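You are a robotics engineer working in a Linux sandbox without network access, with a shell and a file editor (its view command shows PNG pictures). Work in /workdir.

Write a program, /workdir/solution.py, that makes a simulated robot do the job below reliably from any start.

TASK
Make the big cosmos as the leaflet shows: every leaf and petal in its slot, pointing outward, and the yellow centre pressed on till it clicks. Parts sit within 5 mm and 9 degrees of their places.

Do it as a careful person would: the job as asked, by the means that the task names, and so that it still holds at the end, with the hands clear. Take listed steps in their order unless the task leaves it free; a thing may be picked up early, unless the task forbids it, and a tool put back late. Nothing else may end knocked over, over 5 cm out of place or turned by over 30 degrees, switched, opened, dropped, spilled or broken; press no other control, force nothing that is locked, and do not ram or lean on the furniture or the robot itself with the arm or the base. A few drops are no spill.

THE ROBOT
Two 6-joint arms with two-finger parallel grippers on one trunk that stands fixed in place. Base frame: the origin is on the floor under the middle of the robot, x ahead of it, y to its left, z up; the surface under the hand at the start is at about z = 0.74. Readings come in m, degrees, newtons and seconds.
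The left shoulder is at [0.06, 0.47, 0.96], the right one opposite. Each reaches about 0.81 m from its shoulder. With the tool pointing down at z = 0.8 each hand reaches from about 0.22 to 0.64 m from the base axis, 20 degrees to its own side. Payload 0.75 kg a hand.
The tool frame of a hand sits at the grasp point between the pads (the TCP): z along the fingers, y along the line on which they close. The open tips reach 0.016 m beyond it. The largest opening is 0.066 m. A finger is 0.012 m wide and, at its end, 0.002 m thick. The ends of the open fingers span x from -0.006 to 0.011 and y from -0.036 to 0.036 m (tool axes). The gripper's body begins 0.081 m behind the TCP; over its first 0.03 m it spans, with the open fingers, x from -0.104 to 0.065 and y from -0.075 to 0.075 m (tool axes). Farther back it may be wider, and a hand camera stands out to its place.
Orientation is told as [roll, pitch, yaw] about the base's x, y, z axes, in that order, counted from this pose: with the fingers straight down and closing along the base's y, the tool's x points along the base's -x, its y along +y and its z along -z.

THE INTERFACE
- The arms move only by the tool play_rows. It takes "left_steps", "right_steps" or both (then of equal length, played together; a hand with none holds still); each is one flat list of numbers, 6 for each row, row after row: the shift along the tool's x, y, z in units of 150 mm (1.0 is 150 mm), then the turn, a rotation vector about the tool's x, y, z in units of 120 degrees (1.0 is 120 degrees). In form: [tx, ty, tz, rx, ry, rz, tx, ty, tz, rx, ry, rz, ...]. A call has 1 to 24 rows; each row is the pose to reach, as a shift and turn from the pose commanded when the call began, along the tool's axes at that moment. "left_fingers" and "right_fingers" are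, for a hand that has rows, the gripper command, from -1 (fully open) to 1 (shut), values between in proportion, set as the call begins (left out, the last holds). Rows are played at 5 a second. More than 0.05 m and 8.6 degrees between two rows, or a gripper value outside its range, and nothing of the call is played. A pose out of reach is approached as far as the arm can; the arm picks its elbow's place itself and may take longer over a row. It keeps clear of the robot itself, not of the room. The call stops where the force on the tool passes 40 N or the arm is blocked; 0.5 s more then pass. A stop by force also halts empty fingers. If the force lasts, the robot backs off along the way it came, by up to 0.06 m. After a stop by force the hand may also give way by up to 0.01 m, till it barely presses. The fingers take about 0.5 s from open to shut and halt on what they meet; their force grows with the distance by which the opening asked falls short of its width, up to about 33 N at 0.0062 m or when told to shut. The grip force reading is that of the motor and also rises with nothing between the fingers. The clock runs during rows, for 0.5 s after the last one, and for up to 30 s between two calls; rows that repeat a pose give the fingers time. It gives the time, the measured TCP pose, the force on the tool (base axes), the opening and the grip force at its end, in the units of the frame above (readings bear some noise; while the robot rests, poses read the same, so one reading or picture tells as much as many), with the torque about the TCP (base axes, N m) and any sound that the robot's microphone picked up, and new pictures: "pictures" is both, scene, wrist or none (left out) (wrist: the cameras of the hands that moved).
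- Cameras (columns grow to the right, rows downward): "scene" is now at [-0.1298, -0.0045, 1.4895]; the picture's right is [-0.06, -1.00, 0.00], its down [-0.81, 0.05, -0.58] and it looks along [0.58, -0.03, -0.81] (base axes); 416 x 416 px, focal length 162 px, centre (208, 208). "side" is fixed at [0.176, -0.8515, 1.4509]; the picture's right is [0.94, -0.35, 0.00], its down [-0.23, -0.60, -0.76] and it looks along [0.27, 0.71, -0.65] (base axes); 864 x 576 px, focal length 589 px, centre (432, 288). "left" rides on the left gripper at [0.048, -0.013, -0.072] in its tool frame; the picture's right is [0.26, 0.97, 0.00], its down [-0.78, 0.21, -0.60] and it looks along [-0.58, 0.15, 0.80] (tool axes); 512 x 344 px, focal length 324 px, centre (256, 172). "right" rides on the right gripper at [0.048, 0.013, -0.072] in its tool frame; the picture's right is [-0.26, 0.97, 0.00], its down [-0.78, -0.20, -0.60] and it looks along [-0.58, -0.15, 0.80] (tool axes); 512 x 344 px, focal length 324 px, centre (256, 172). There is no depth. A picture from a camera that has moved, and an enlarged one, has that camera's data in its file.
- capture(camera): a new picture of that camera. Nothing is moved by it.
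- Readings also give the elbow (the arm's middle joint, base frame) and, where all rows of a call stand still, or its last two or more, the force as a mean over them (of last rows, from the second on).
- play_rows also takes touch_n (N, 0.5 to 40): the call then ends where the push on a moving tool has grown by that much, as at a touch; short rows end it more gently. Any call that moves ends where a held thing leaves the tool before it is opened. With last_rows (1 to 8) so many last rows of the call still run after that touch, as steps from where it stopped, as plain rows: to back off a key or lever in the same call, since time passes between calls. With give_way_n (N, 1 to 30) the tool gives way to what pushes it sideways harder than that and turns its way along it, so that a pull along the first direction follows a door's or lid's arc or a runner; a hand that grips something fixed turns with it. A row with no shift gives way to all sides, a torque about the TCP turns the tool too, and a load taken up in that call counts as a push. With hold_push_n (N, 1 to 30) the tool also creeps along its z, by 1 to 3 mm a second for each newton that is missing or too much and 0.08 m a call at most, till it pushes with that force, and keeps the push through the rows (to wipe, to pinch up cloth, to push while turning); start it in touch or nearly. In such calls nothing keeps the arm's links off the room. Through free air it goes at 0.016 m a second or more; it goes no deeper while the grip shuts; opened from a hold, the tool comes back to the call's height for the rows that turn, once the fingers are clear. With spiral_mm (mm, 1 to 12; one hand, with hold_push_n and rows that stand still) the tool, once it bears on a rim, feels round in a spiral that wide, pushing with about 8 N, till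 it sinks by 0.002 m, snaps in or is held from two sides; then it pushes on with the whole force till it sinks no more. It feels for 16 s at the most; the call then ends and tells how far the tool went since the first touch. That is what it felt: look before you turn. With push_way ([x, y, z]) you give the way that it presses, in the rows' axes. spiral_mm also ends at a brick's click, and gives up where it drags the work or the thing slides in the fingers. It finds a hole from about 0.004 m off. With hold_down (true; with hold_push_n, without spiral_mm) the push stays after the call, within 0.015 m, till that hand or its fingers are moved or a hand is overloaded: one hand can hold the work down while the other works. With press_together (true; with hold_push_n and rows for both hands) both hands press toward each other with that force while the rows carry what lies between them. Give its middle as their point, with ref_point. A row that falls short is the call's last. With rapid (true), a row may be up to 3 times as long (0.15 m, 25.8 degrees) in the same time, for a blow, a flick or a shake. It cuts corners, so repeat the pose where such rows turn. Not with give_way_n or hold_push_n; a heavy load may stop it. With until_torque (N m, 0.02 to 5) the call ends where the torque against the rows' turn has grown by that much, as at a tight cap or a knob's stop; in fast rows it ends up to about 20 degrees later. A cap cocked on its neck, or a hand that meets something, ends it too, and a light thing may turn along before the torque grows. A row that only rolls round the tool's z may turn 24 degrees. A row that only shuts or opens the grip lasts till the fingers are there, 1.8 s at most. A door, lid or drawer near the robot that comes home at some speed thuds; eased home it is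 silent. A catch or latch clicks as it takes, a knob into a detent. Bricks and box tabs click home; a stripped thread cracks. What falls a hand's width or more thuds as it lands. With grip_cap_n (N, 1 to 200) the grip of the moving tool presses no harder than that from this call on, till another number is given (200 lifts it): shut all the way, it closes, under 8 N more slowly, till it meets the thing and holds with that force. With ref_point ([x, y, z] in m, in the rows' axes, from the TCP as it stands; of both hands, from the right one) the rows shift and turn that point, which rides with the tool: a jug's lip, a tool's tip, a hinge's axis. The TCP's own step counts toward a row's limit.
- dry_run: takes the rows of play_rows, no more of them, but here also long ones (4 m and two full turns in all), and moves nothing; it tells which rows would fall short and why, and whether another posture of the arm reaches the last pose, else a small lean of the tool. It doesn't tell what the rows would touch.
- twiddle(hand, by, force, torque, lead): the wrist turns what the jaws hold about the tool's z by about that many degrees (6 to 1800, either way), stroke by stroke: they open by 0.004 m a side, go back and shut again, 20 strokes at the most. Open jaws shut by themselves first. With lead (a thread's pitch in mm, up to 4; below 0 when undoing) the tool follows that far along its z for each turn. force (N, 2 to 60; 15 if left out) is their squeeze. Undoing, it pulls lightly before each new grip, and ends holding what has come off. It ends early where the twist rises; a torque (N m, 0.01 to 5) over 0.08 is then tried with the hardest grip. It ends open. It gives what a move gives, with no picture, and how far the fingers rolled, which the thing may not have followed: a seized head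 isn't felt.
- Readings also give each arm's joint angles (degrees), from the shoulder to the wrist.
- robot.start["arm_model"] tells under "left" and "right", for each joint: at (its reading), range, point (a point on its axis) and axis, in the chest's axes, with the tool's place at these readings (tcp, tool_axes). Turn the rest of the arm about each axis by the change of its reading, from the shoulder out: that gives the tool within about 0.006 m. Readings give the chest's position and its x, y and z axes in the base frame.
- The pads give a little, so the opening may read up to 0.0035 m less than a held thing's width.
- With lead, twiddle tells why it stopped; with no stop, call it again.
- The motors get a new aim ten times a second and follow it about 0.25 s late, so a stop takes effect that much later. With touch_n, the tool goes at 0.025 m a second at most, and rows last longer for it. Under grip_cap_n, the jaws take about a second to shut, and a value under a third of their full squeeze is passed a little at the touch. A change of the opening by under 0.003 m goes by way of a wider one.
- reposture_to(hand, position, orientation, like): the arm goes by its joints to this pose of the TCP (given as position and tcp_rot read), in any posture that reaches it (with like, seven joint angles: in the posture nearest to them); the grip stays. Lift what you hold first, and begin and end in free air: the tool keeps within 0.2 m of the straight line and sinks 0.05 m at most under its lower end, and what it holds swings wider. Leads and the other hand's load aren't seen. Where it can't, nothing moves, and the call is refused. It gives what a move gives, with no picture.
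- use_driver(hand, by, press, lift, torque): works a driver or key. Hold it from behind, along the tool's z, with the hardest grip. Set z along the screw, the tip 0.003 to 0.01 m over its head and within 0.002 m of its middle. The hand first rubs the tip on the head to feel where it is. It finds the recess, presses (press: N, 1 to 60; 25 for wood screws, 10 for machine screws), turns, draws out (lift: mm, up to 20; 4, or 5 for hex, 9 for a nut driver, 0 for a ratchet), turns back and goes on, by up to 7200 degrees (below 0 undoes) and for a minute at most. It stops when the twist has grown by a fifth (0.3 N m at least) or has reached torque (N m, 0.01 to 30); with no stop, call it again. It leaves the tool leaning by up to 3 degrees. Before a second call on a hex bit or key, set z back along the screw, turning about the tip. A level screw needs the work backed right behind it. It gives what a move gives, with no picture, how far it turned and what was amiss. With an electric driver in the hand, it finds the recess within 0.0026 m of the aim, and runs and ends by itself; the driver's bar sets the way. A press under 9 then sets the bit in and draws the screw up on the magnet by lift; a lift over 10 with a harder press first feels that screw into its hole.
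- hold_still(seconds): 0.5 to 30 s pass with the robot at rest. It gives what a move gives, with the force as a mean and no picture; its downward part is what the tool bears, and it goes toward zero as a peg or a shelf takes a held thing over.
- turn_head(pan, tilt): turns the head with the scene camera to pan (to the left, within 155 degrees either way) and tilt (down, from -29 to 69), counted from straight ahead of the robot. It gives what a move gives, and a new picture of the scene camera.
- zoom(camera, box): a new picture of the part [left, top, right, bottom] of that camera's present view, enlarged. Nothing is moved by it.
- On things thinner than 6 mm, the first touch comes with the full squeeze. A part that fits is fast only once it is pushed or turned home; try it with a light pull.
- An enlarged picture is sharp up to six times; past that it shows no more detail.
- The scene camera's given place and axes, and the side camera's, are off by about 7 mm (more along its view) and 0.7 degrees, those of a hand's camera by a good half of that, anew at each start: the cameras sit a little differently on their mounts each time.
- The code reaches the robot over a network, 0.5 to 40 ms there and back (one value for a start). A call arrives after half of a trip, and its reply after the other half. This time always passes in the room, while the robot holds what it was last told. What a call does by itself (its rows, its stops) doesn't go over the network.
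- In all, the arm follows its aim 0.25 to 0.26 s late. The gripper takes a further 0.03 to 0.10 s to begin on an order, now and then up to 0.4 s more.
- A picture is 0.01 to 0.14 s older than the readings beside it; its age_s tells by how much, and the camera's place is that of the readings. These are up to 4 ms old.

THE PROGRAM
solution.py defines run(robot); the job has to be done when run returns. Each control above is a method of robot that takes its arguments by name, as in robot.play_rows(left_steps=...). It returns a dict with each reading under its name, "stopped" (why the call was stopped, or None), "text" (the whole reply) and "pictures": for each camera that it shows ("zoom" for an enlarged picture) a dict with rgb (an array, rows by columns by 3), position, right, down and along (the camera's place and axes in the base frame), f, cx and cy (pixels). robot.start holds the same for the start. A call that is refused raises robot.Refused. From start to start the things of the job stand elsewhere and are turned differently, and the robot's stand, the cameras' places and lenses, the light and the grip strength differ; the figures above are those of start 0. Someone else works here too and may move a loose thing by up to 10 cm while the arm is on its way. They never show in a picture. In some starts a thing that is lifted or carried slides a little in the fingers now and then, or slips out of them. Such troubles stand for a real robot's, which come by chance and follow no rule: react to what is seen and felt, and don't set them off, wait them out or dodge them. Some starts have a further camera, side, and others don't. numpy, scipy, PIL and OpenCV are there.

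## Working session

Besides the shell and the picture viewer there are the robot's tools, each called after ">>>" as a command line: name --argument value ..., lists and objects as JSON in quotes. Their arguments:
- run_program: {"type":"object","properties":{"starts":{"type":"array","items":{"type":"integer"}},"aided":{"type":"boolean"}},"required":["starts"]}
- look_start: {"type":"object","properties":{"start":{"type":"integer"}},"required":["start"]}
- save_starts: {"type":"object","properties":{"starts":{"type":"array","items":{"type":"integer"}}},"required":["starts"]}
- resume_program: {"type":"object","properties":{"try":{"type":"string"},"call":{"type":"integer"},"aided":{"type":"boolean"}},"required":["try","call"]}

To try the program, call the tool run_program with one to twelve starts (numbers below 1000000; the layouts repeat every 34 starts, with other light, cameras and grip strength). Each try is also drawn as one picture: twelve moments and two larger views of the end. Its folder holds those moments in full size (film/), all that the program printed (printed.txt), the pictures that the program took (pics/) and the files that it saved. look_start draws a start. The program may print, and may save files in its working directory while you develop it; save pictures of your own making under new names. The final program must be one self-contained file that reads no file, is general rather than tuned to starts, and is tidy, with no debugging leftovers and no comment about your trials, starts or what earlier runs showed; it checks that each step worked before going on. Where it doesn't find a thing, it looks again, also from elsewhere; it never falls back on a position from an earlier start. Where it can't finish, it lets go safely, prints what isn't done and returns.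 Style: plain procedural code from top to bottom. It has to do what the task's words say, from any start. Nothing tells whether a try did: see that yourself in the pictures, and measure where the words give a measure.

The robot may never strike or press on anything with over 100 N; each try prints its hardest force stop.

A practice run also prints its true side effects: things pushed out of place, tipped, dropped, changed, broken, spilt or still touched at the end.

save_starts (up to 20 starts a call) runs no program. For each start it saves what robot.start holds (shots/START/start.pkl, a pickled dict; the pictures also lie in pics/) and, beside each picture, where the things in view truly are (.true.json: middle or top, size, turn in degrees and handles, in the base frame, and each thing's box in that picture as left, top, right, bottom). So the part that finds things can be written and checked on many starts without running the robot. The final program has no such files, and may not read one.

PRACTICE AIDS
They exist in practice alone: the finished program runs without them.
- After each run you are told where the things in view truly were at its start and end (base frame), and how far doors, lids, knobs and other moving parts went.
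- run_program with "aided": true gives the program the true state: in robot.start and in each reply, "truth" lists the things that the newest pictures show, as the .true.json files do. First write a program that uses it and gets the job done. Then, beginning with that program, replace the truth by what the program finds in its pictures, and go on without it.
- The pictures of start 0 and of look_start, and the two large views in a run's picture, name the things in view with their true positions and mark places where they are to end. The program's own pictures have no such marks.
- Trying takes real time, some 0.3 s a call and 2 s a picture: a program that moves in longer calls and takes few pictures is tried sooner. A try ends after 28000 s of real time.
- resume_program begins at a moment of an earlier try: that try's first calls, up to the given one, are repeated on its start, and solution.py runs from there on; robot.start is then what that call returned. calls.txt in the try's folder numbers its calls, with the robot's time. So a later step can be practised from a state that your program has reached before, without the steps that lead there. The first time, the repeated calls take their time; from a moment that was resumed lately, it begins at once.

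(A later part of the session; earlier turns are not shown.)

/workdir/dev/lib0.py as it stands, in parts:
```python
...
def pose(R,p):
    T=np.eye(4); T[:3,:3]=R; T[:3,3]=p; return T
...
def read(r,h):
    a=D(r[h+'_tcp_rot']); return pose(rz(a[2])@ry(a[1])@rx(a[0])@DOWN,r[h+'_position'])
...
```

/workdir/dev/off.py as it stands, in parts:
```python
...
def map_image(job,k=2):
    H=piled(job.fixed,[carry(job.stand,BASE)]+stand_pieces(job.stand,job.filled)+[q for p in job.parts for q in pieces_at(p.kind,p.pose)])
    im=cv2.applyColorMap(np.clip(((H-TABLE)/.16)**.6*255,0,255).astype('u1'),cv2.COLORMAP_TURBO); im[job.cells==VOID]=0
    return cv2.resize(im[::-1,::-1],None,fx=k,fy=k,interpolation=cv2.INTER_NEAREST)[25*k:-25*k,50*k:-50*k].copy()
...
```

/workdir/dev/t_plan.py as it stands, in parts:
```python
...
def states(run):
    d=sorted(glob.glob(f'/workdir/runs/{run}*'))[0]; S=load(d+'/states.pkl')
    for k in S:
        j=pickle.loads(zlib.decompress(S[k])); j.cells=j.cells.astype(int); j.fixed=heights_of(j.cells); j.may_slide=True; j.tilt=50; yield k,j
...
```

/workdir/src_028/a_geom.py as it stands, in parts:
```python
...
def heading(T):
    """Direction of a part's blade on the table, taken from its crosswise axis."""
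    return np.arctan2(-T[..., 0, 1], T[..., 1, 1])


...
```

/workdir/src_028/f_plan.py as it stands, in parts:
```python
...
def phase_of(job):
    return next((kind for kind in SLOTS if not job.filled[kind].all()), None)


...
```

```bash
cd /workdir; cat src/g_act.py src/h_run.py
```

```text
# ---------------------------------------------------------------- looking with a hand's camera

OPEN, EMPTY = 0.066, 0.001
GAIN = 0.5


def use(job, arm):
    """Get the other arm out of this one's way."""
    for other in job.arms:
        if other is not arm:
            park(other)


def height_near(job, point):
    """How high the hand must pass within its own length of the point."""
    return ground_of(job, job.stand).fine[(norm(CELLS - point[:2]) < 0.2) & (CELLS[..., 0] > BEAM_X)].max() + 0.03


def see_part(job, arm, view, part):
    """Find a part anew near where it is thought to be. Gives its pose as this arm reckons."""
    def rating(found):
        step = gap(part.pose @ pivot, found[0] @ pivot)
        return found[1] - 5 * norm(step[:2]) - 0.1 * min(norm(step[3:]), 0.5)

    kind, pivot, view = part.kind, shift(*MIDDLE[part.kind]), Record(**{**vars(view), "T": nudged(view.T, -arm.offset)})
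    T, fit = polish(lambda poses: part_score(view, kind, poses @ inv(pivot)), part.pose @ pivot,
                    spread_of((7, 7, 2), 0 if kind == "centre" else 3), 9, 250)
    T, met = fit_part([view], kind, T @ inv(pivot), spread_of(2, 3), (2.5, 1.5, 0.8))
    found = [(T, 0.7 * fit + 0.3 * met), *find_parts(view, kind, 2, place_of(part), 0.04)]
    found = [(T, score) for T, score in found if score > 0.45]
    if not found:
        raise Trouble(f"the {kind} part is not where it was seen")
    T = max(found, key=rating)[0]
    return nudged(nudged(part.pose, (T - part.pose)[:3, 3]) if kind == "centre" else T, arm.offset)


def follow_part(arm, earlier, kind, T, mm, degrees):
    """The pose of a part that is near the pose T. An earlier view from elsewhere helps to tell its tilt."""
    def score(poses):
        return part_score(view, kind, poses @ inv(pivot)) + 0.5 * part_score(earlier, kind, poses @ inv(pivot))

    def fit(start):
        found, met = fit_part([view], kind, start, spread_of(mm, degrees), (4, 3, 2, 1.2, 0.8, 0.6), T[2, 2] < 0.985)
        return found, met, met + 0.5 * score(found[None] @ pivot)[0]

    view, pivot = look(arm), shift(*MIDDLE[kind])
    turns = (0,) if kind == "centre" else (0.5, 2, 3) if mm > 4 else (0.5,)
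    starts = [polish(score, T @ pivot, spread_of(mm, k * degrees), 10, 250)[0] @ inv(pivot) for k in turns]
    fits = [fit(start) for start in (T, *starts)]
    if max(met for _, met, _ in fits) < 0.8:
        steps = mm * box(*[np.linspace(-3, 3, 13)] * 3)
        scores = part_score(view, kind, nudged(T, steps)) - 5 * norm(steps)
        fits += [fit(nudged(T, step)) for step in steps[np.argsort(-scores)[:8]]]
    T, met, _ = max(fits, key=lambda fit: fit[2])
    if met < 0.45:
        raise Trouble(f"the {kind} part was lost from sight")
    return T


def see_held(arm, views, loosely=False, with_tab=True):
    """Mend the pose of the held part from these views. Gives the share of its edges that were met."""
    def score(steps):
        return part_score(views[0], kind, pad @ steps @ inv(pad) @ T)

    def fit(step, freedom, reaches=(4, 3, 2, 1.2, 0.8, 0.5, 0.4)):
        found, met = fit_part(views, kind, pad @ step @ inv(pad) @ T, freedom * play_room, reaches, with_tab)
        return found, met, met - min(0.01 * norm(gap(T @ HEAD, found @ HEAD) / spread_of(1, 2)), 0.15)

    kind, tool = arm.kind, views[0].tool
    T, pad = tool @ arm.held, tool @ shift(*PAD) @ shift(0, 0, -0.005)
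    play_room = spread_of(1, 2) if kind in ("leaf", "centre") else spread_of((1, 0.3, 1), (0.6, 2, 0.6))
    swung = turn("y", np.arange(-40, 41, 4) * DEG * (kind != "centre"))
    fits = [fit(swung[10], 1, (2, 1.2, 0.8, 0.5, 0.4))]
    if loosely or fits[0][1] < (0.75 if with_tab or kind == "leaf" else 0.5):
        near = [polish(score, step, 2.5 * play_room, 8, 250)[0] for step in (swung[10], swung[score(swung).argmax()])]
        fits += [fit(step, 2.5) for step in (*near, *swung[8:13:2])]
    if with_tab and max(met for _, met, _ in fits) < 0.6:
        fits += [fit(polish(score, step, spread_of(5, 12 * (kind != "centre")), 10, 400)[0], 3) for step in swung[::4]]
    T, arm.met, _ = max(fits, key=lambda fit: fit[2])
    arm.held = inv(tool) @ T
    return arm.met


def see_stand(job, arm, views, loosely=False):
    """Mend the stand's pose as this arm reckons it. Any lean that it shows tells what the wrist's joints are off."""
    tool, fresh, stand = views[0].tool, arm.stand is None, stand_for(job, arm)
    if arm.kind:
        views = [hide(view, pieces_at(arm.kind, tool @ arm.held), int(view.f / 130)) for view in views]
    fits = [] if loosely else [fit_stand(views, stand, job.filled, spread_of(2, 0.4), (3, 2, 1.2, 0.8, 0.5))]
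    if loosely or fits[0][1] < 0.42:
        fits += [fit_stand(views, start, job.filled, spread_of(5, 3 if loosely else 1), (5, 4, 3, 2, 1.2, 0.8, 0.5))
                 for start in (stand, *(track_stand(views[0], stand, job.filled, mm)[0] for mm in (4, 9)))]
    stand, met = max(fits, key=lambda fit: fit[1])
    if met < (0.42 if loosely else 0.25) or norm(gap(job.stand, stand) / spread_of(40, 14)) > 1:
        raise Trouble("the stand is not where it was seen")
    q = joints_for(arm, told(arm))
    axes = np.array([gap(tool_for(arm, q), tool_for(arm, q + step))[3:] / 1e-4 for step in 1e-4 * np.eye(6)[3:]])
    error = gap(stand, job.stand)[3:] * [0, 0, fresh * (0.5 if arm.tuned else 1)] + np.cross(stand[:3, 2], UP)
    change = np.linalg.solve(axes @ axes.T + 0.02 * np.eye(3), axes @ error)
    arm.twist = np.clip(arm.twist + np.r_[0, 0, 0, change], -7 * DEG, 7 * DEG)
    arm.stand = reading(arm) @ inv(tool) @ stand
    if not arm.tuned:
        arm.tuned, arm.offset = True, gap(job.stand, arm.stand)[:3]
    return met


def stand_for(job, arm):
    return nudged(job.stand, arm.offset) if arm.stand is None else arm.stand


def visit_stand(job, arm, like):
    """Have a look at the stand with an empty hand."""
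    travel(arm, nudged(viewing_pose(job, arm, job.stand[:3, 3], like, 0.18), arm.offset), opening=OPEN)
    see_stand(job, arm, [look(arm)], loosely=True)


# ---------------------------------------------------------------- taking and setting down

def close_in(arm, T):
    """Bring the tool the last millimetres to T, as near as it gets."""
    glide(arm, drawn_back(T, 0.005), GAIN)
    for _ in range(3):
        if (missing := glide(arm, T, GAIN)) < 1.5 * MM:
            break
    if missing > 4 * MM:
        raise Trouble(f"something is in the {arm.name} hand's way")


def squared(held, G):
    """How a part lies in the hand once the pads have centred it and turned it square for the grip G."""
    across = held[:3, :3] @ G[:3, 1]
    held = nudged(shift(*PAD), np.r_[0, 0, 0, np.cross(across, [0, 1, 0])]) @ shift(*-PAD) @ held
    return nudged(held, [0, -carry(held @ G, PAD[None])[0, 1], 0])


def lies_otherwise(job, part, T):
    """Whether a close look shows a part turned too far for the chosen grip. If so, its pose is mended."""
    if norm(gap(part.pose, T)[3:]) < 14 * DEG:
        return False
    if part.score < SEEN_CLOSELY:
        job.failed.pop()
    part.pose, part.score = nudged(T, place_of(part) - middle_of(part.kind, T)), SEEN_CLOSELY
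    return True


def take(job, pick):
    """Look at a part and pick it up, unless it turns out to lie otherwise than the grip was chosen for."""
    arm, part, kind = pick.arm, pick.part, pick.part.kind
    use(job, arm)
    if not arm.tuned and norm((job.stand[:3, 3] - arm.shoulder)[:2]) < 0.68:
        visit_stand(job, arm, reading(arm))
    job.failed.append(pick)
    view_from = viewing_pose(job, arm, place_of(part), part.pose @ pick.pose, 0.2)
    travel(arm, nudged(view_from, arm.offset), opening=OPEN)
    first = hide(look(arm), stand_pieces(nudged(job.stand, arm.offset), job.filled), 4)
    T = see_part(job, arm, first, part)
    if lies_otherwise(job, part, T):
        return
    travel(arm, drawn_back(T @ pick.pose, 0.035), height_near(job, place_of(part)))
    for _ in range(3):
        before, T = T, follow_part(arm, first, kind, T, 6, 3)
        if lies_otherwise(job, part, T):
            return
        if norm((T - before)[:3] @ pick.pose @ np.r_[PAD, 1]) < 0.007:
            break
        glide(arm, drawn_back(T @ pick.pose, 0.03), GAIN)
    glide(arm, drawn_back(T @ pick.pose, 0.016), GAIN, opening=max(pick.opening, 0.04))
    T = follow_part(arm, first, kind, T, 3, 2)
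    arm.offset += 0.5 * (np.clip(middle_of(kind, T) - place_of(part), -0.025, 0.025) - arm.offset)
    glide(arm, drawn_back(T @ pick.pose, 0.01), GAIN, opening=pick.opening)
    close_in(arm, T @ pick.pose)
    held = squared(inv(reading(arm)) @ T, GRIPS[kind].poses[pick.grip])
    if grip(arm, 0) < EMPTY:
        raise Trouble(f"the fingers missed the {kind} part")
    arm.kind, arm.held = kind, held
    job.parts = [other for other in job.parts if other is not part]
    glide(arm, raised(reading(arm), 0.045), stride=0.012)
    if see_held(arm, [look(arm)], loosely=True) < 0.4 or opening_of(arm) < EMPTY:
        raise Trouble(f"the {kind} part is not in the hand as it should be")
    job.failed = [other for other in job.failed if not same_part(other.part, part)]


def well_held(arm):
    """Whether the part lies in the fingers so that it can go into its slot."""
    low, high = {"leaf": (0.0365, 0.0415), "centre": (0.035, 0.0395)}.get(arm.kind, (0.009, 0.0123))
    return low < opening_of(arm) < high and arm.met > 0.5 and fit_to_insert(arm.kind, inv(arm.held))


def let_go(arm, opening, distance):
    arm.kind = None
    grip(arm, opening)
    glide(arm, drawn_back(reading(arm), distance), stride=0.02)


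def set_down(job, arm):
    """Lay the held part on a free spot, and ease the fingers off it so that it doesn't keel over."""
    release, spot, risk = choose_spot(job, arm)
    T = nudged(release, arm.offset) @ inv(arm.held)
    travel(arm, raised(T, 0.025))
    glide(arm, raised(T, 0.008), GAIN)
    if opening_of(arm) < EMPTY:
        raise Trouble(f"the {arm.kind} part has left the hand")
    unsure = risk > 0.4 or arm.met < 0.5
    glide(arm, raised(T, 0 if unsure else -0.004), stride=0.003, touch_n=20)
    relax(arm)
    job.parts.append(Record(kind=arm.kind, pose=spot, score=0.9))
    job.stale, arm.kind = job.stale or unsure, None
    grip(arm, opening_of(arm) + 0.004)
    let_go(arm, OPEN if unsure else min(opening_of(arm) + 0.016, OPEN), 0.045)


def slide_stand(job):
    """Take the stand by its boss, ease its weight and slide it to the goal."""
    goal, job.goal, job.stale = job.goal, None, True
    choice = stand_grips(job, goal)
    if choice is None:
        raise Trouble("the stand can't be slid there")
    arm, G = choice
    use(job, arm)
    visit_stand(job, arm, job.stand @ G)
    travel(arm, drawn_back(arm.stand @ G, 0.04), TABLE + STAND_H + 0.05, opening=0.028)
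    see_stand(job, arm, [look(arm)], loosely=True)
    glide(arm, drawn_back(arm.stand @ G, 0.018), GAIN)
    close_in(arm, arm.stand @ G)
    if abs(grip(arm, 0) - 2 * BOSS_R) > 0.003:
        raise Trouble("the fingers missed the stand's boss")
    path = nudged(slide_path(job, goal), gap(job.stand, arm.stand)) @ G
    for other in job.arms:
        other.stand = None
    glide(arm, raised(path[0], 0.02), stride=0.005)
    rows = [within_reach(arm, raised(T, 0.02)) for A, B in zip(path, path[1:]) for T in line(A, B, 0.01)]
    drive(arm, joints_for(arm, np.array(rows)))
    glide(arm, path[-1], stride=0.004)
    relax(arm)
    job.stand = goal
    let_go(arm, 0.028, 0.04)


# ---------------------------------------------------------------- putting a part into its slot

FIRST_LOOK = {"leaf": (LEAF_LOOK, 0, 0.125), "large": (-0.055, 0, 0.05), "small": (-0.042, 0, 0.06)}
AIM = {"leaf": (1.4 * MM, -0.3 * MM), "large": (-0.8 * MM, 0), "small": (-1.5 * MM, 0)}
NUDGES = np.array([(0, 0), (0, 0), (-1.3, 0), (1.5, 0), (0, 1.5), (0, -1.5), (-2.6, 0), (2.8, 0)]) * MM


def holding(arm, slot, x, y, z):
    """The tool pose that holds the part square to the slot, at that place from its mouth."""
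    return arm.stand @ slot @ shift(x, y, z) @ inv(arm.held)


def tab_at(arm, slot):
    return (inv(arm.stand @ slot) @ reading(arm) @ arm.held)[:3, 3]


def see_both(job, arm, loosely=False, zoom_on=None):
    """Look at the held part and the stand; closely too, if a point is given."""
    views = [look(arm)] + ([] if zoom_on is None else [look(arm, zoom_on, 0.03)])
    in_front = [carry(arm.stand, piece) for piece in (BOSS, PEG)] if arm.kind == "small" and not loosely else []
    held_views = [hide(view, in_front, int(view.f / 200)) for view in views[:1 if arm.kind == "leaf" else 2]]
    if see_held(arm, held_views) < 0.35 or opening_of(arm) < EMPTY:
        raise Trouble(f"the {arm.kind} part has left the hand")
    see_stand(job, arm, views, loosely)


def beside_peg(arm, stand, slot, side, height):
    """The tool pose that holds the centre to one side of the peg, which it would hide from above."""
    T = stand @ slot @ shift(0, 0, height) @ inv(arm.held)
    return nudged(T, (0.038 * side * T[:3, 1] + 0.3 * (height - 0.02) * T[:3, 0]) * [1, 1, 0])


def see_from_both_sides(job, arm, slot):
    """Find the peg. Errors of the two looks cancel."""
    stands = []
    for side in (1, -1):
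        glide(arm, beside_peg(arm, arm.stand, slot, side, 0.025), GAIN)
        see_both(job, arm)
        stands.append(arm.stand)
    arm.stand = nudged(stands[0], gap(*stands) / 2)


def push_in(arm, slot, nudge):
    """Lower the tab into the slot till it bears on something. Tells whether it went home."""
    held = arm.held
    sink_onto(arm, held[:3, 3], (arm.stand @ slot @ shift(*nudge))[:3, 3], 0.005)
    for depth, least in ((None, -0.009), (0.008, 0.002), (0.013, 0.006), (DEPTH + 0.006, DEPTH - 0.004)):
        if depth:
            glide(arm, holding(arm, slot, *nudge, -depth), stride=0.003)
        if arm.kind == "leaf" and depth != 0.013 or depth == DEPTH + 0.006:
            see_held(arm, [look(arm)], with_tab=False)
        swung = norm(gap(held, arm.held)[3:])
        if -tab_at(arm, slot)[2] < least or swung > (14 if depth else 4) * DEG:
            return False
    return True


def feed_in(job, arm, slot):
    """Take aim and try till the tab goes into the slot. Tells whether it did."""
    kind, mouth, aim = arm.kind, (arm.stand @ slot)[:3, 3], AIM[arm.kind]
    if kind != "leaf":
        glide(arm, holding(arm, slot, 0, 0, 0.042), GAIN)
    for nudge in NUDGES:
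        if kind == "leaf":
            glide(arm, holding(arm, slot, LEAF_LOOK, 0, 0.012), GAIN)
            see_both(job, arm, zoom_on=mouth)
        glide(arm, holding(arm, slot, 0, 0, 0.018), GAIN)
        glide(arm, holding(arm, slot, 0, 0, 0.009), GAIN)
        see_both(job, arm, zoom_on=None if kind == "leaf" else mouth + [0, 0, 0.012])
        if not well_held(arm):
            break
        for _ in range(3):
            if norm(tab_at(arm, slot) - [0, 0, 0.009]) > 0.005:
                glide(arm, holding(arm, slot, 0, 0, 0.009), GAIN)
        if push_in(arm, slot, aim + nudge):
            return True
        tab, eye = tab_at(arm, slot), (inv(arm.stand @ slot) @ reading(arm) @ arm.mount)[:3, 3]
        if kind != "leaf" and abs(tab[2]) < 0.007:  # resting on the disc, it shows the error along the line of sight
            aim = tab[2] * eye[:2] / max(eye[2], norm(eye[:2])) - [0.5 * MM, 0]
        glide(arm, raised(reading(arm), 0.014 - tab[2]), stride=0.008)
        if not fit_to_insert(kind, inv(arm.held)):
            break
    return False


def press_on(job, arm, slot):
    """Set the centre on its peg and press till it clicks. Tells whether it did."""
    for nudge in NUDGES:
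        see_from_both_sides(job, arm, slot)
        if not well_held(arm):
            break
        for height in (0.016, 0.008):
            glide(arm, holding(arm, slot, 0, 0, height), GAIN)
        arm.heard = ""
        sink_onto(arm, arm.held[:3, 3], (arm.stand @ slot @ shift(*nudge, -0.002))[:3, 3], 0.005)
        for depth, least in ((0.008, -0.002), (0.012, 0.002), (0.017, 0.003), (0.023, 0.004), (0.03, 0.004)):
            glide(arm, holding(arm, slot, *nudge, -depth), stride=0.003)
            if "snap" in arm.heard:
                return True
            if -tab_at(arm, slot)[2] < least:
                break
        glide(arm, raised(reading(arm), 0.023 - tab_at(arm, slot)[2]), stride=0.008)
    return False


def insert(job, arm, index, spin):
    """Put the held part into its place, let go, and see that it sits."""
    kind, slot = arm.kind, SLOTS[arm.kind][index] @ spin
    job.misses[kind][index], job.may_slide, stand = job.misses[kind][index] + 1, True, stand_for(job, arm)
    travel(arm, beside_peg(arm, stand, slot, 1, 0.05) if kind == "centre"
           else stand @ slot @ shift(*FIRST_LOOK[kind]) @ inv(arm.held))
    see_both(job, arm, loosely=True)
    if not well_held(arm) or not (press_on if kind == "centre" else feed_in)(job, arm, slot):
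        glide(arm, raised(reading(arm), 0.03))
        return set_down(job, arm)
    for _ in range(3):
        relax(arm)
        width, job.filled[kind][index] = opening_of(arm), True
        let_go(arm, width + 0.009, 0.04)
        if kind == "centre" or (proud := stands_proud(job, arm, kind, index)) < 3 * MM:
            job.dead_ends, job.stale = [], job.stale or job.filled[kind].all()
            return
        glide(arm, drawn_back(holding(arm, slot, 0, 0, proud - DEPTH), 0.02), GAIN, opening=width + 0.012)
        close_in(arm, holding(arm, slot, 0, 0, proud - DEPTH))
        grip(arm, 0)
        glide(arm, holding(arm, slot, 0, 0, -DEPTH - 0.008), stride=0.003)
    raise Trouble(f"the {kind} part does not go all the way in")


def stands_proud(job, arm, kind, index):
    """How far a part that was let go stands out of its slot."""
    grip(arm, OPEN)
    view = look(arm)
    see_stand(job, arm, [view])
    seat = view.tool @ inv(reading(arm)) @ arm.stand @ SEATS[kind][index]
    starts = seat @ shift(0, 0, np.array([0, 4, 8, 11]) * MM) @ turn("y", np.array([3, 4, 6, 10]) * DEG)
    fits = [fit_part([view], kind, start, spread_of((1, 1, 2), (2, 3, 2)), (2.5, 2, 1.2, 0.8, 0.6), False)
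            for start in starts]
    T, met = max(fits, key=lambda fit: fit[1] - 5 * norm((fit[0] - seat)[:3, 3]))
    error = gap(np.eye(4), inv(seat) @ T)
    if met < 0.35 or norm(error[:2]) > 0.006:
        job.filled[kind][index] = False
        raise Trouble(f"the {kind} part is not in its slot")
    return error[2]


# ---------------------------------------------------------------- the job

MOST_STEPS, MOST_TROUBLES, MOST_DEAD_ENDS = 200, 25, 7


def survey(job):
    for arm in job.arms:
        park(arm)
    before = job.stand
    take_stock(job, scene_view(job))
    job.stale = False
    if before is None or norm(gap(before, job.stand) * [1, 1, 1, 0.1, 0.1, 0.1]) > 0.025:
        job.goal, job.may_slide = None, True
        for arm in job.arms:
            arm.stand = None


def glance(job, kind, point):
    """What a hand's camera finds of this kind round a point, from a side picked at random."""
    arm = job.arms[int(point[1] < 0)]
    use(job, arm)
    like = shift(*point) @ turn("z", RANDOM.uniform(-2, 2) - arm.side * 0.5) @ DOWN
    travel(arm, nudged(viewing_pose(job, arm, point, like, 0.25), arm.offset), opening=OPEN)
    view = look(arm)
    view = hide(Record(**{**vars(view), "T": nudged(view.T, -arm.offset)}), stand_pieces(job.stand, job.filled), 6)
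    return [Record(kind=kind, pose=settled(job, kind, T, view.T[:3, 3]),
                   score=score - 0.2 * (1 - in_sight(view, carry(T, BODY[kind])).mean()))
            for T, score in find_parts(view, kind, 2) if at_cells(bulk(job.cells), middle_of(kind, T)) < 0.6]


def search(job, kind):
    """Look for a missing part again: from the head, then with the hands wherever it may be."""
    survey(job)
    if sure_parts(job, kind):
        return
    x, y = grid((0.38, 0.56), (0.1, 0.3, 0.5, -0.1, -0.3, -0.5))
    points = [*(place_of(hint) for hint in sorted(job.hints, key=lambda hint: -hint.score) if hint.kind == kind),
              *carry(shift(*job.stand[:3, 3]), rings((90, -115), count=4)), *np.c_[x, y, 0 * x + TABLE]]
    best = None
    while points and (best is None or belief(job, best) < SURE):
        point = points.pop(0)
        for part in glance(job, kind, point):
            if belief(job, part) > (0.5 if best is None else belief(job, best)):
                best, points = part, [place_of(part)] + points
    if best is None:
        job.dead_ends.append(job.stand)
        job.goal = choose_goal(job, True)
        raise Trouble(f"a {kind} part is nowhere to be seen")
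    best.score, job.stale = SEEN_CLOSELY, True
    job.parts = [part for part in job.parts if part.kind != kind] + best_parts(job, kind, job.parts + [best])


def recover(job):
    """After any trouble: forget what is not truly held, get the hands clear, and look at everything anew."""
    job.shaken, job.stale = False, True
    for pick in job.failed:
        pick.part.score = min(pick.part.score, SURE)
    for arm in job.arms:
        if opening_of(arm) < EMPTY:
            arm.kind = None
        if not arm.parked:
            if not arm.kind:
                grip(arm, min(opening_of(arm) + 0.015, OPEN))
            play(arm, line(arm.aim, drawn_back(arm.aim, 0.035), 0.02))


def step(job):
    kind, arm = phase_of(job), next((arm for arm in job.arms if arm.kind), None)
    if arm:
        use(job, arm)
        seat = choose_seat(job, arm) if arm.kind == kind and job.goal is None and well_held(arm) else None
        return insert(job, arm, *seat) if seat else set_down(job, arm)
    if job.goal is None and not sure_parts(job, kind):
        return search(job, kind)
    pick = next_pick(job)
    return take(job, pick) if pick else slide_stand(job)


def finish(job):
    """Leave the hands empty and clear, and tell what isn't done."""
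    for arm in job.arms:
        for action in (lambda: recover(job) if job.shaken else None, lambda: set_down(job, arm) if arm.kind else None,
                       lambda: park(arm)):
            try:
                action()
            except (Trouble, job.robot.Refused) as trouble:
                print(trouble)
    for kind, filled in job.filled.items():
        if missing := (~filled | job.lost.get(kind, False)).sum():
            print(f"not done: {missing} of {len(filled)} {kind} parts are not in place")


def run(robot):
    job = Record(robot=robot, arms=[make_arm(robot, name) for name in ("left", "right")], boxes=None, cells=None,
                 tilt=50, stand=None, goal=None, may_slide=True, parts=[], hints=[], failed=[], dead_ends=[],
                 lost={}, backdrop=np.nan, stale=True, shaken=False,
                 filled={kind: np.zeros(len(slots), bool) for kind, slots in SLOTS.items()},
                 misses={kind: np.zeros(len(slots)) for kind, slots in SLOTS.items()})
    work(job)


def work(job):
    troubles = 0
    for _ in range(MOST_STEPS):
        try:
            if job.shaken:
                recover(job)
            if job.stale:
                survey(job)
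            if phase_of(job) is None or len(job.dead_ends) > MOST_DEAD_ENDS:
                break
            step(job)
        except (Trouble, job.robot.Refused) as trouble:
            print(trouble)
            job.shaken, troubles = True, troubles + 1
            if troubles > MOST_TROUBLES:
                break
    finish(job)
```

```bash
cd /workdir; cat tools/hd.py mk.sh dev/trace.py dev/lim.py; echo ------; cat dev/off.py; echo -----; cat dev/t_plan.py; ls tmp/e*.py | tail -3; ls runs | tail -15
```

```text
import sys; sys.path.insert(0,'/workdir/tools')
from ed import *
A,B,C,D,E,F,G,H=[f'src/{n}.py' for n in 'a_geom b_model c_vision d_motion e_world f_plan g_act h_run'.split()]
#!/bin/bash
# usage: mk.sh experiment.py : builds solution.py from src + debug helpers + experiment
cd /workdir; cat src/*.py dev/dbg.py "$@" > solution.py; python -m py_compile solution.py


# ---- development tracing (not part of the final program)
import traceback
_T0 = time.time(); _OUT = open("dev.txt", "w"); _JOB = []; _LAST = []
def say(*a, end="\n"): print(*a, file=_OUT, end=end, flush=True)
def _simt(): return max(a.reply["time_s"] for a in _JOB[0].arms) if _JOB else 0
def snap(tag, view, sets):
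    LOG.append(dict(tag=tag, jpg=cv2.imencode(".jpg", np.clip(view.rgb[..., ::-1], 0, 255).astype("u1"), [1, 88])[1],
                    px=[project(view, P).astype("f2") for P in sets], T=view.T, f=view.f, centre=view.centre, tool=view.tool,
                    raw=getattr(view, "name", None), clear=np.packbits(view.clear > .5)))
    LOG[-1]["clear"] = None
    return f"#{len(LOG) - 1}"
def _wrap(name, after=None, before=None):
    f = globals()[name]
    def g(*a, **k):
        c = before(*a, **k) if before else None
        r = f(*a, **k)
        if after: after(r, c, *a, **k)
        return r
    globals()[name] = g
_MET = {}; _FITS = []
_wrap("look", lambda r, c, *a: _LAST.append(r) or _LAST.__delitem__(slice(0, -2)))
_wrap("fit_part", lambda r, c, *a, **k: _MET.update(part=r[1], P=r[0], kind=a[1]) or _FITS.append(r) or _FITS.__delitem__(slice(0, -4)))
_SFITS = []
_wrap("fit_stand", lambda r, c, *a, **k: _SFITS.append(r) or _MET.update(stand=max(f[1] for f in _SFITS), S=max(_SFITS, key=lambda f: f[1])[0]))
_wrap("track_stand", lambda r, c, *a, **k: _MET.update(track=r[1]))
_wrap("find_parts", lambda r, c, *a, **k: _MET.update(found=[round(s, 2) for _, s in r]))
def _head(text):
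    say(f"\n[{time.time() - _T0:.0f}s/{_simt():.0f}] {text}", end=" ")
def _stock(r, c, job, view):
    _JOB[:] = [job]
    _head("SURVEY " + snap("survey", view, [carry(job.stand, stand_edges(job.filled, (inv(job.stand) @ view.T)[:3, 3])[0])] + [outline(view, p.kind, p.pose) for p in job.parts]))
    say("stand", (job.stand[:2, 3] / MM).round(), round(heading(job.stand) / DEG), " ".join(f"{p.kind[:2]}{p.score:.2f}" for p in job.parts), end="")
    for k in RIMS:
        if job.lost[k].any(): say(" !! LOST", k, job.lost[k], end="")
    LOG[-1]["job"] = pickle.dumps({k: v for k, v in vars(job).items() if k not in ("robot", "arms", "failed", "fixed", "backdrop")})
_wrap("take_stock", _stock)
def _g(G): return f"{np.degrees(np.arctan2(-G[0, 2], -G[2, 2])):.0f}{'f' if G[1, 1] < 0 else ''}{(G @ shift(*PAD))[:3, 3] / MM}"
_wrap("take", before=lambda job, p: _head(f"TAKE {p.arm.name} {p.part.kind} {(p.part.pose[:2, 3] / MM).round()} up{(p.part.pose[2, :3] * 100).astype(int)} grip{p.grip} {_g(GRIPS[p.part.kind].poses[p.grip])} askew{norm(gap(p.pose, GRIPS[p.part.kind].poses[p.grip])[3:]) / DEG:.0f} cost{p.cost:.2f} w{norm(wrist_of(p.arm, p.part.pose @ p.pose)):.3f}"))
_wrap("see_part", lambda r, c, job, arm, view, part: say("see", snap("see", _LAST[-1], [outline(_LAST[-1], part.kind, r)]), _MET["found"], show(gap(nudged(part.pose, arm.offset) @ HEAD, r @ HEAD)).round(), end=" "))
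_wrap("follow_part", lambda r, c, arm, first, kind, T, *a: say("fol", snap("follow", _LAST[-1], [outline(_LAST[-1], kind, r)]), round(_MET["part"], 2), show(gap(T @ HEAD, r @ HEAD)).round(), end=" "))
_close = close_in
def close_in(arm, T):
    try: _close(arm, T)
    finally: say("at", show(gap(reading(arm) @ shift(*PAD), T @ shift(*PAD)))[:3], end=" ")
_wrap("grip", lambda r, c, arm, o: o == 0 and say(f"shut{r / MM:.1f}", end=" "))
_wrap("see_held", lambda r, c, arm, views, loosely=False, with_tab=True: say("held", snap("held", views[0], [outline(views[0], arm.kind, views[0].tool @ arm.held)]), round(r, 2), _g(inv(arm.held)) if loosely else "", "d", show(gap(c, arm.held))[[0, 1, 2, 4]], LOG[-1].update(prior=c, held=arm.held, kind=arm.kind, opening=opening_of(arm), tint=arm.tint) or "", end=" "), lambda arm, *a, **k: arm.held)
def _stand(r, c, job, arm, views, loosely=False):
    for v in views: n = snap("stand", v, [carry(_MET["S"], stand_edges(job.filled, (inv(_MET["S"]) @ v.T)[:3, 3])[0])] + ([outline(v, arm.kind, v.tool @ arm.held)] if arm.kind else []))
    say("stand", n, round(r, 2), show(gap(c, arm.stand))[[0, 1, 2, 5]], f"tw{arm.twist[3:] / DEG}" if loosely else "", end=" ")
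_wrap("see_stand", _stand, lambda job, arm, *a, **k: _SFITS.clear() or stand_for(job, arm))
_wrap("choose_spot", lambda r, c, job, arm: say(f"risk{r[2]:.1f}", end=" "))
_wrap("unflip", before=lambda arm: say("UNFLIP", arm.reply[arm.name + "_joint angles"], end=" "))
_wrap("set_down", lambda r, c, job, arm: say((job.parts[-1].pose[:3, 3] / MM).round(), round(heading(job.parts[-1].pose) / DEG), end=""), lambda job, arm: _head("SET DOWN"))
_wrap("slide_stand", before=lambda job: _head(f"SLIDE to {(job.goal[:2, 3] / MM).round()} {heading(job.goal) / DEG:.0f}"))
_wrap("insert", before=lambda job, arm, i, spin: _head(f"INSERT {arm.kind} {i} w{norm(wrist_of(arm, job.stand @ SEATS[arm.kind][i] @ spin @ inv(arm.held))):.3f}"))
def _push(arm, slot, n): _MET["slot"] = slot; say("\n    PUSH from", tab_at(arm, slot) / MM, _truth(arm, slot), end=" ")
def _truth(arm, slot, kind=None):
    if "truth" not in arm.reply: return ""
    tr = arm.robot.capture(camera="scene")["truth"]; S = [true_pose(t) for t in tr if t["name"] == "flower stand"]
    P = [inv(S[0] @ slot) @ true_pose(t) for t in tr if S and KIND.get(t["name"]) == (kind or arm.kind)]
    return "T" + str(show(gap(np.eye(4), min(P, key=lambda T: norm(T[:3, 3]))))) if P else ""
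_wrap("push_in", lambda r, c, arm, slot, n: say("=>", r, tab_at(arm, slot) / MM, _truth(arm, slot), end=" "), _push)
_wrap("sink_onto", lambda r, c, arm, *a: say("sunk", tab_at(arm, _MET["slot"]) / MM, f"{(arm.reply['time_s'] - c) / .7 - 1.3:.0f}x", end=" "), lambda arm, *a: arm.reply["time_s"])
_wrap("stands_proud", lambda r, c, job, arm, kind, i: say("SEAT", snap("seat", _LAST[-1], [outline(_LAST[-1], kind, _FITS[0][0])] + [outline(_LAST[-1], kind, max(_FITS, key=lambda t: t[1])[0])]), [round(f[1], 2) for f in _FITS], f"proud {r / MM:.1f}", _truth(arm, SEATS[kind][i], kind), end=""))
_wrap("press_on", lambda r, c, job, arm, slot: say("PRESS =>", r, tab_at(arm, slot) / MM, end=" "), lambda job, arm, slot: _MET.update(slot=slot))
_wrap("search", before=lambda job, kind: _head("SEARCH " + kind))
_wrap("glance", lambda r, c, job, kind, p: say("\n   glance", (p / MM).round(), snap("glance", _LAST[-1], [outline(_LAST[-1], kind, nudged(q.pose, job.arms[int(p[1] < 0)].offset)) for q in r]), [round(float(q.score), 2) for q in r], end=""))
def _played(r, c, arm, aims, *a, **k):
    t = [l for l in arm.reply["text"].split("\n") if not l.startswith(("time_s", "left_", "right_", "chest", "head")) and "allow a turn" not in l and "stops so far" not in l and "is played at" not in l]
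    qa, qr = joints_for(arm, aims[-1]), joints_for(arm, told(arm))
    if t or abs(qa - qr - SAG).max() > 3 * DEG: say("\n      [[", t, "aim", qa / DEG, "lag", (qa - qr) / DEG, "sag", arm.sag / DEG, "]]", end=" ")
_wrap("play", _played)
def _trouble(self, *a):
    Exception.__init__(self, *a)
    say("\n  !!", *a, _MET.get("found"), {k: round(v, 2) for k, v in _MET.items() if k in ("part", "stand", "track")}, snap("trouble", _LAST[-1], []) if _LAST else "", end="")
Trouble.__init__ = _trouble
_run = run
_step = step
LIMIT = dict(steps=999, secs=4000)
RESUME = {}
class _Counted:
    n = 0
    def __init__(self, robot): self.r = robot
    def __getattr__(self, name):
        f = getattr(self.r, name)
        if name in ("start", "Refused"): return f
        def g(**k):
            _Counted.n += 1
            return f(**k)
        return g
_STATES = {}
def _dump(job):
    import copy
    j = copy.copy(job); j.robot = None; j.fixed = None; j.backdrop = np.nan; j.arms = [copy.copy(a) for a in job.arms]
    j.cells = job.cells.astype("u1")
    j.failed = [Record(**{**vars(p), "arm": j.arms[int(p.arm.side < 0)]}) for p in job.failed]
    for a in j.arms: a.robot = None; a.reply = {k: v for k, v in a.reply.items() if k not in ("pictures", "arm_model")}
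    import zlib
    _STATES[_Counted.n] = zlib.compress(pickle.dumps(j))
def step(job):
    LIMIT["steps"] -= 1
    if LIMIT["steps"] < 0 or time.time() - _T0 > LIMIT["secs"] or phase_of(job) == LIMIT.get("phase"): raise SystemError("limit")
    _dump(job); say(f"  @{_Counted.n}", end="")
    _step(job)
def run(robot):
    robot = _Counted(robot)
    try:
        if RESUME:
            import zlib, base64
            key = min(RESUME, key=lambda k: abs(k[0] - robot.start["time_s"]) + 100 * norm(np.array(k[1]) - robot.start["left_position"]))
            _Counted.n = key[2]
            job = pickle.loads(zlib.decompress(base64.b64decode(RESUME[key]))); job.robot = robot; job.cells = job.cells.astype(int); job.fixed = heights_of(job.cells); job.backdrop = np.nan; job.hints = []; job.lost = {}
            for a in job.arms: a.robot = robot
            _JOB[:] = [job]; _head(f"RESUMED {key[2]}")
            work(job)
        else: _run(robot)
    except SystemError: pass
    except BaseException: say(traceback.format_exc()); raise
    finally: _head("END"); save(); pickle.dump(_STATES, open("states.pkl", "wb"))
LIMIT.update(secs=5500)
------
import glob,sys,json
sys.path.insert(0,'/workdir/tools')
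from mont import mont
for f in sorted(glob.glob('/workdir/src/*.py'))+['/workdir/dev/dbg.py']: exec(compile(open(f).read(),f,'exec'))
def load(path): return pickle.load(open(path,'rb'))
MOS=(0,1,2,5,6,7,9,11,13,15,16,18)
def mosaic(s):
    p=load(f'/workdir/runs/013_start{s}/log.pkl')[0]['picture']
    class R:
        k=0
        def zoom(self,**kw): self.k+=1; return {'pictures':{'zoom':{**p,'rgb':p['rgb'][:,416*self.k-416:416*self.k]}}}
    return scene_view(Record(robot=R(),boxes=[0]*4))
def truth(s):
    t=json.load(open(f'/workdir/shots/{s}/pics/000_scene.true.json')); return t['things'] if isinstance(t,dict) else t
def fake_job():
    arms=[Record(name=n,side=s,shoulder=np.array([.06,.47*s,.96]),kind=None,offset=np.zeros(3)) for n,s in (('left',1),('right',-1))]
    return Record(arms=arms,filled={k:np.zeros(len(v),bool) for k,v in SLOTS.items()},stand=None,parts=[],hints=[],lost={},failed=[],backdrop=np.nan,cells=None,tumbled=False,goal=None)
def map_image(job,k=2):
    H=piled(job.fixed,[carry(job.stand,BASE)]+stand_pieces(job.stand,job.filled)+[q for p in job.parts for q in pieces_at(p.kind,p.pose)])
    im=cv2.applyColorMap(np.clip(((H-TABLE)/.16)**.6*255,0,255).astype('u1'),cv2.COLORMAP_TURBO); im[job.cells==VOID]=0
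    return cv2.resize(im[::-1,::-1],None,fx=k,fy=k,interpolation=cv2.INTER_NEAREST)[25*k:-25*k,50*k:-50*k].copy()
def log_of(run): return pickle.load(open(sorted(glob.glob(f'/workdir/runs/{run}*/log.pkl'))[0],'rb'))
def rebuilt(L,i,opening=None):
    e=L[i]; rgb=cv2.imdecode(e['jpg'],1)[...,::-1]
    tint=e.get('tint') if e['tool'] is not None else tint_of(rgb[:,624:1248])
    if tint is None:
        mount=inv(e['tool'])@e['T']; same=[h['tint'] for h in L if 'tint' in h and h['tool'] is not None and norm((inv(h['tool'])@h['T']-mount)[:3,3])<1e-4]
        tint=same[0] if same else tint_of(rgb)
    T=e['T']; v=make_view(dict(rgb=rgb,right=T[:3,0],down=T[:3,1],along=T[:3,2],position=T[:3,3],f=e['f'],cx=e['centre'][0],cy=e['centre'][1]),tint)
    v.rgb=rgb.astype('f4'); v.tool=e['tool']
    if v.tool is None: return v
    o=opening or e.get('opening',.066)
    return hide(v,[carry(v.tool,(FINGER+[0,o/2,0])*[1,s,1]) for s in (1,-1)],int(v.f/130))
def pose_from(e,kind,k=0):
    rim=RIMS[kind]; P=segments([(a,b,3) for half in (rim,rim*[1,-1,1]) for a,b in zip(half,half[1:])])[0]
    u=e['px'][k].astype('f8')[-len(P):]; K=np.array([[e['f'],0,e['centre'][0]],[0,e['f'],e['centre'][1]],[0,0,1.]])
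    ok,r,t=cv2.solvePnP(P,u,K,None,flags=cv2.SOLVEPNP_SQPNP); r,t=cv2.solvePnPRefineLM(P,u,K,None,r,t)
    T=np.eye(4); T[:3,:3]=cv2.Rodrigues(r)[0]; T[:3,3]=t[:,0]; return e['T']@T
def job_at(run,i):
    job=Record(**pickle.loads(log_of(run)[i]['job'])); job.arms=fake_job().arms; job.failed=[]; job.fixed=heights_of(job.cells); return job
-----
exec(open('/workdir/dev/off.py').read())
import zlib,re,time
def states(run):
    d=sorted(glob.glob(f'/workdir/runs/{run}*'))[0]; S=load(d+'/states.pkl')
    for k in S:
        j=pickle.loads(zlib.decompress(S[k])); j.cells=j.cells.astype(int); j.fixed=heights_of(j.cells); j.may_slide=True; j.tilt=50; yield k,j
def g(G): return f"{np.degrees(np.arctan2(-G[0, 2], -G[2, 2])):.0f}{'f' if G[1, 1] < 0 else ''}"
if __name__=='__main__':
  for run in sys.argv[1:]:
    n=0
    for k,j in states(run):
        if any(a.kind for a in j.arms): continue
        n+=1
        if n%3!=1: continue
        j.goal=None; j.failed=[]; t0=time.time()
        try:
            p=next_pick(j); s=f'{p.arm.name} {p.part.kind} grip {p.grip} {g(p.pose)} cost {p.cost:.2f}' if p else 'slide'
        except Trouble as e: s=str(e)
        print(run,k,phase_of(j),int((~j.filled[phase_of(j)]).sum()),(j.stand[:2,3]/MM).round(),round(heading(j.stand)/DEG),'->',None if j.goal is None else ((j.goal[:2,3]/MM).round(),round(heading(j.goal)/DEG)),s,f'{time.time()-t0:.1f}s',flush=True)
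tmp/e4.py
tmp/edit1.py
tmp/edit2.py
027_start4
027_start6
027_start7
028_start34
028_start35
028_start36
028_start38
028_start39
028_start40
028_start42
028_start50
028_start51
028_start52
029_start35
030_start40
```

```bash
cd /workdir; python tools/brief.py 028_start38 | cut -c1-2500; cat tools/ed.py; cat tools/brief.py | head -40
```

```text
028_start38 1507s/862 V rle?
   !the stand is not where it was seen  #1
   V S V rle d rle I SEARCH V V rle d lle I V lla d~ lla d
   !a part blocks the stand's way  #60
   V rsm d~ rsm d lla I lla I lla I lla Ix lla I lla I lla I
   !a part blocks the stand's way  #158
  ~ V
   !a part blocks the stand's way  #160
   V
   !a part blocks the stand's way  #162
   V
   !a part blocks the stand's way  #164
   V .
def sub(path, old, new, cnt=1):
    path='/workdir/'+path; s=open(path).read(); assert s.count(old)>=1,(path,old)
    assert cnt!=1 or s.count(old)==1,('many',path,old)
    open(path,'w').write(s.replace(old,new))
def redef(path, name, new):
    """replace top-level function name by new text"""
    import re
    path='/workdir/'+path; s=open(path).read(); a=s.index('\ndef '+name+'(')+1
    m=re.search(r'\n\n\n|\Z',s[a:]); b=a+m.start()
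    tail=s[b:] if s[b:].strip() else '\n'
    open(path,'w').write((s[:a]+new.strip('\n')+tail) if new.strip() else s[:a].rstrip('\n')+tail)
import sys,glob,re
# brief.py run : one short line per try, plus troubles
for d in sorted(glob.glob(f'/workdir/runs/{sys.argv[1]}*')):
    try: t=open(d+'/dev.txt').read()
    except: print(d,'no log'); continue
    steps=re.split(r'\n(?=\[\d+s/)',t); o=[]
    for s in steps:
        m=re.match(r'\[(\d+)s/(\d+)\] (\w+) ?(\S*) ?(\S*)',s)
        if not m: continue
        k=m[3]; last=m
        c={'SURVEY':'V','SET':'d','SLIDE':'S','END':'.'}.get(k) or (m[4][0]+m[5][:2] if k=='TAKE' else 'I'+'x'*s.count('=> False') if k=='INSERT' else k)
        if k=='TAKE' and 'shut' not in s: c+='?'
        o.append(c+''.join('\n   !'+x[:70]+' '+y+'\n  ' for x,y in re.findall(r'!! ([^\[{]*).*?(#\d+)',s))+('~' if '[[ ["' in s or "[[ ['" in s else ''))
    print(d.split('/')[-1],f'{last[1]}s/{last[2]}',' '.join(o))
    if 'Traceback' in t: print(t[t.index('Traceback'):][-900:])
```

```bash
cd /workdir; cat > tmp/v1.py <<'E'
exec(open('/workdir/dev/t_plan.py').read().split("if __name__")[0])
S=list(states('028_start38'))
print([k for k,j in S])
ims=[]
for k,j in [S[0],S[3],S[6],S[-1]]:
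    im=map_image(j,2); ims.append(im)
    print(k,phase_of(j),(j.stand[:2,3]/MM).round(),round(heading(j.stand)/DEG),[(p.kind,(p.pose[:2,3]/MM).round().tolist()) for p in j.parts])
cv2.imwrite('tmp/a.png',np.vstack([np.hstack(ims[:2]),np.hstack(ims[2:])]))
E
python tmp/v1.py | cut -c1-700
```

```text
[7, 16, 36, 48, 56, 72, 93, 108, 120, 128, 146, 174, 187, 194, 207, 215, 222, 235, 243, 260, 268, 283, 303, 315, 335, 347, 371, 387, 413, 425, 444, 457, 478, 491, 510, 518, 522, 526]
7 leaf [479. -17.] -48 [('leaf', [472.0, -218.0]), ('leaf', [459.0, -287.0]), ('large', [266.0, 468.0]), ('large', [288.0, 161.0]), ('large', [467.0, 301.0]), ('large', [477.0, 233.0]), ('large', [486.0, 164.0]), ('large', [288.0, 298.0]), ('large', [458.0, 370.0]), ('large', [287.0, 229.0]), ('small', [289.0, 18.0]), ('small', [268.0, -283.0]), ('small', [305.0, -66.0]), ('small', [277.0, -419.0]), ('small', [363.0, -405.0]), ('centre', [523.0, -319.0])]
48 leaf [414.  53.] -70 [('leaf', [460.0, -288.0]), ('large', [265.0, 467.0]), ('large', [288.0, 160.0]), ('large', [477.0, 233.0]), ('large', [468.0, 301.0]), ('large', [288.0, 229.0]), ('large', [458.0, 370.0]), ('large', [487.0, 165.0]), ('large', [289.0, 299.0]), ('small', [269.0, -283.0]), ('small', [287.0, 16.0]), ('small', [305.0, -66.0]), ('small', [363.0, -405.0]), ('small', [277.0, -419.0]), ('centre', [521.0, -319.0])]
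93 leaf [414.  53.] -70 [('leaf', [460.0, -288.0]), ('large', [265.0, 467.0]), ('large', [288.0, 160.0]), ('large', [477.0, 233.0]), ('large', [468.0, 301.0]), ('large', [288.0, 229.0]), ('large', [458.0, 370.0]), ('large', [487.0, 165.0]), ('large', [289.0, 299.0]), ('small', [269.0, -283.0]), ('small', [287.0, 16.0]), ('small', [305.0, -66.0]), ('small', [363.0, -405.0]), ('small', [277.0, -419.0]), ('centre', [521.0, -319.0])]
526 large [415.  51.] -69 [('large', [288.0, 163.0]), ('small', [428.0, -341.0]), ('small', [323.0, -421.0]), ('small', [269.0, -283.0]), ('small', [277.0, -418.0]), ('small', [364.0, -405.0]), ('centre', [524.0, -322.0])]
```

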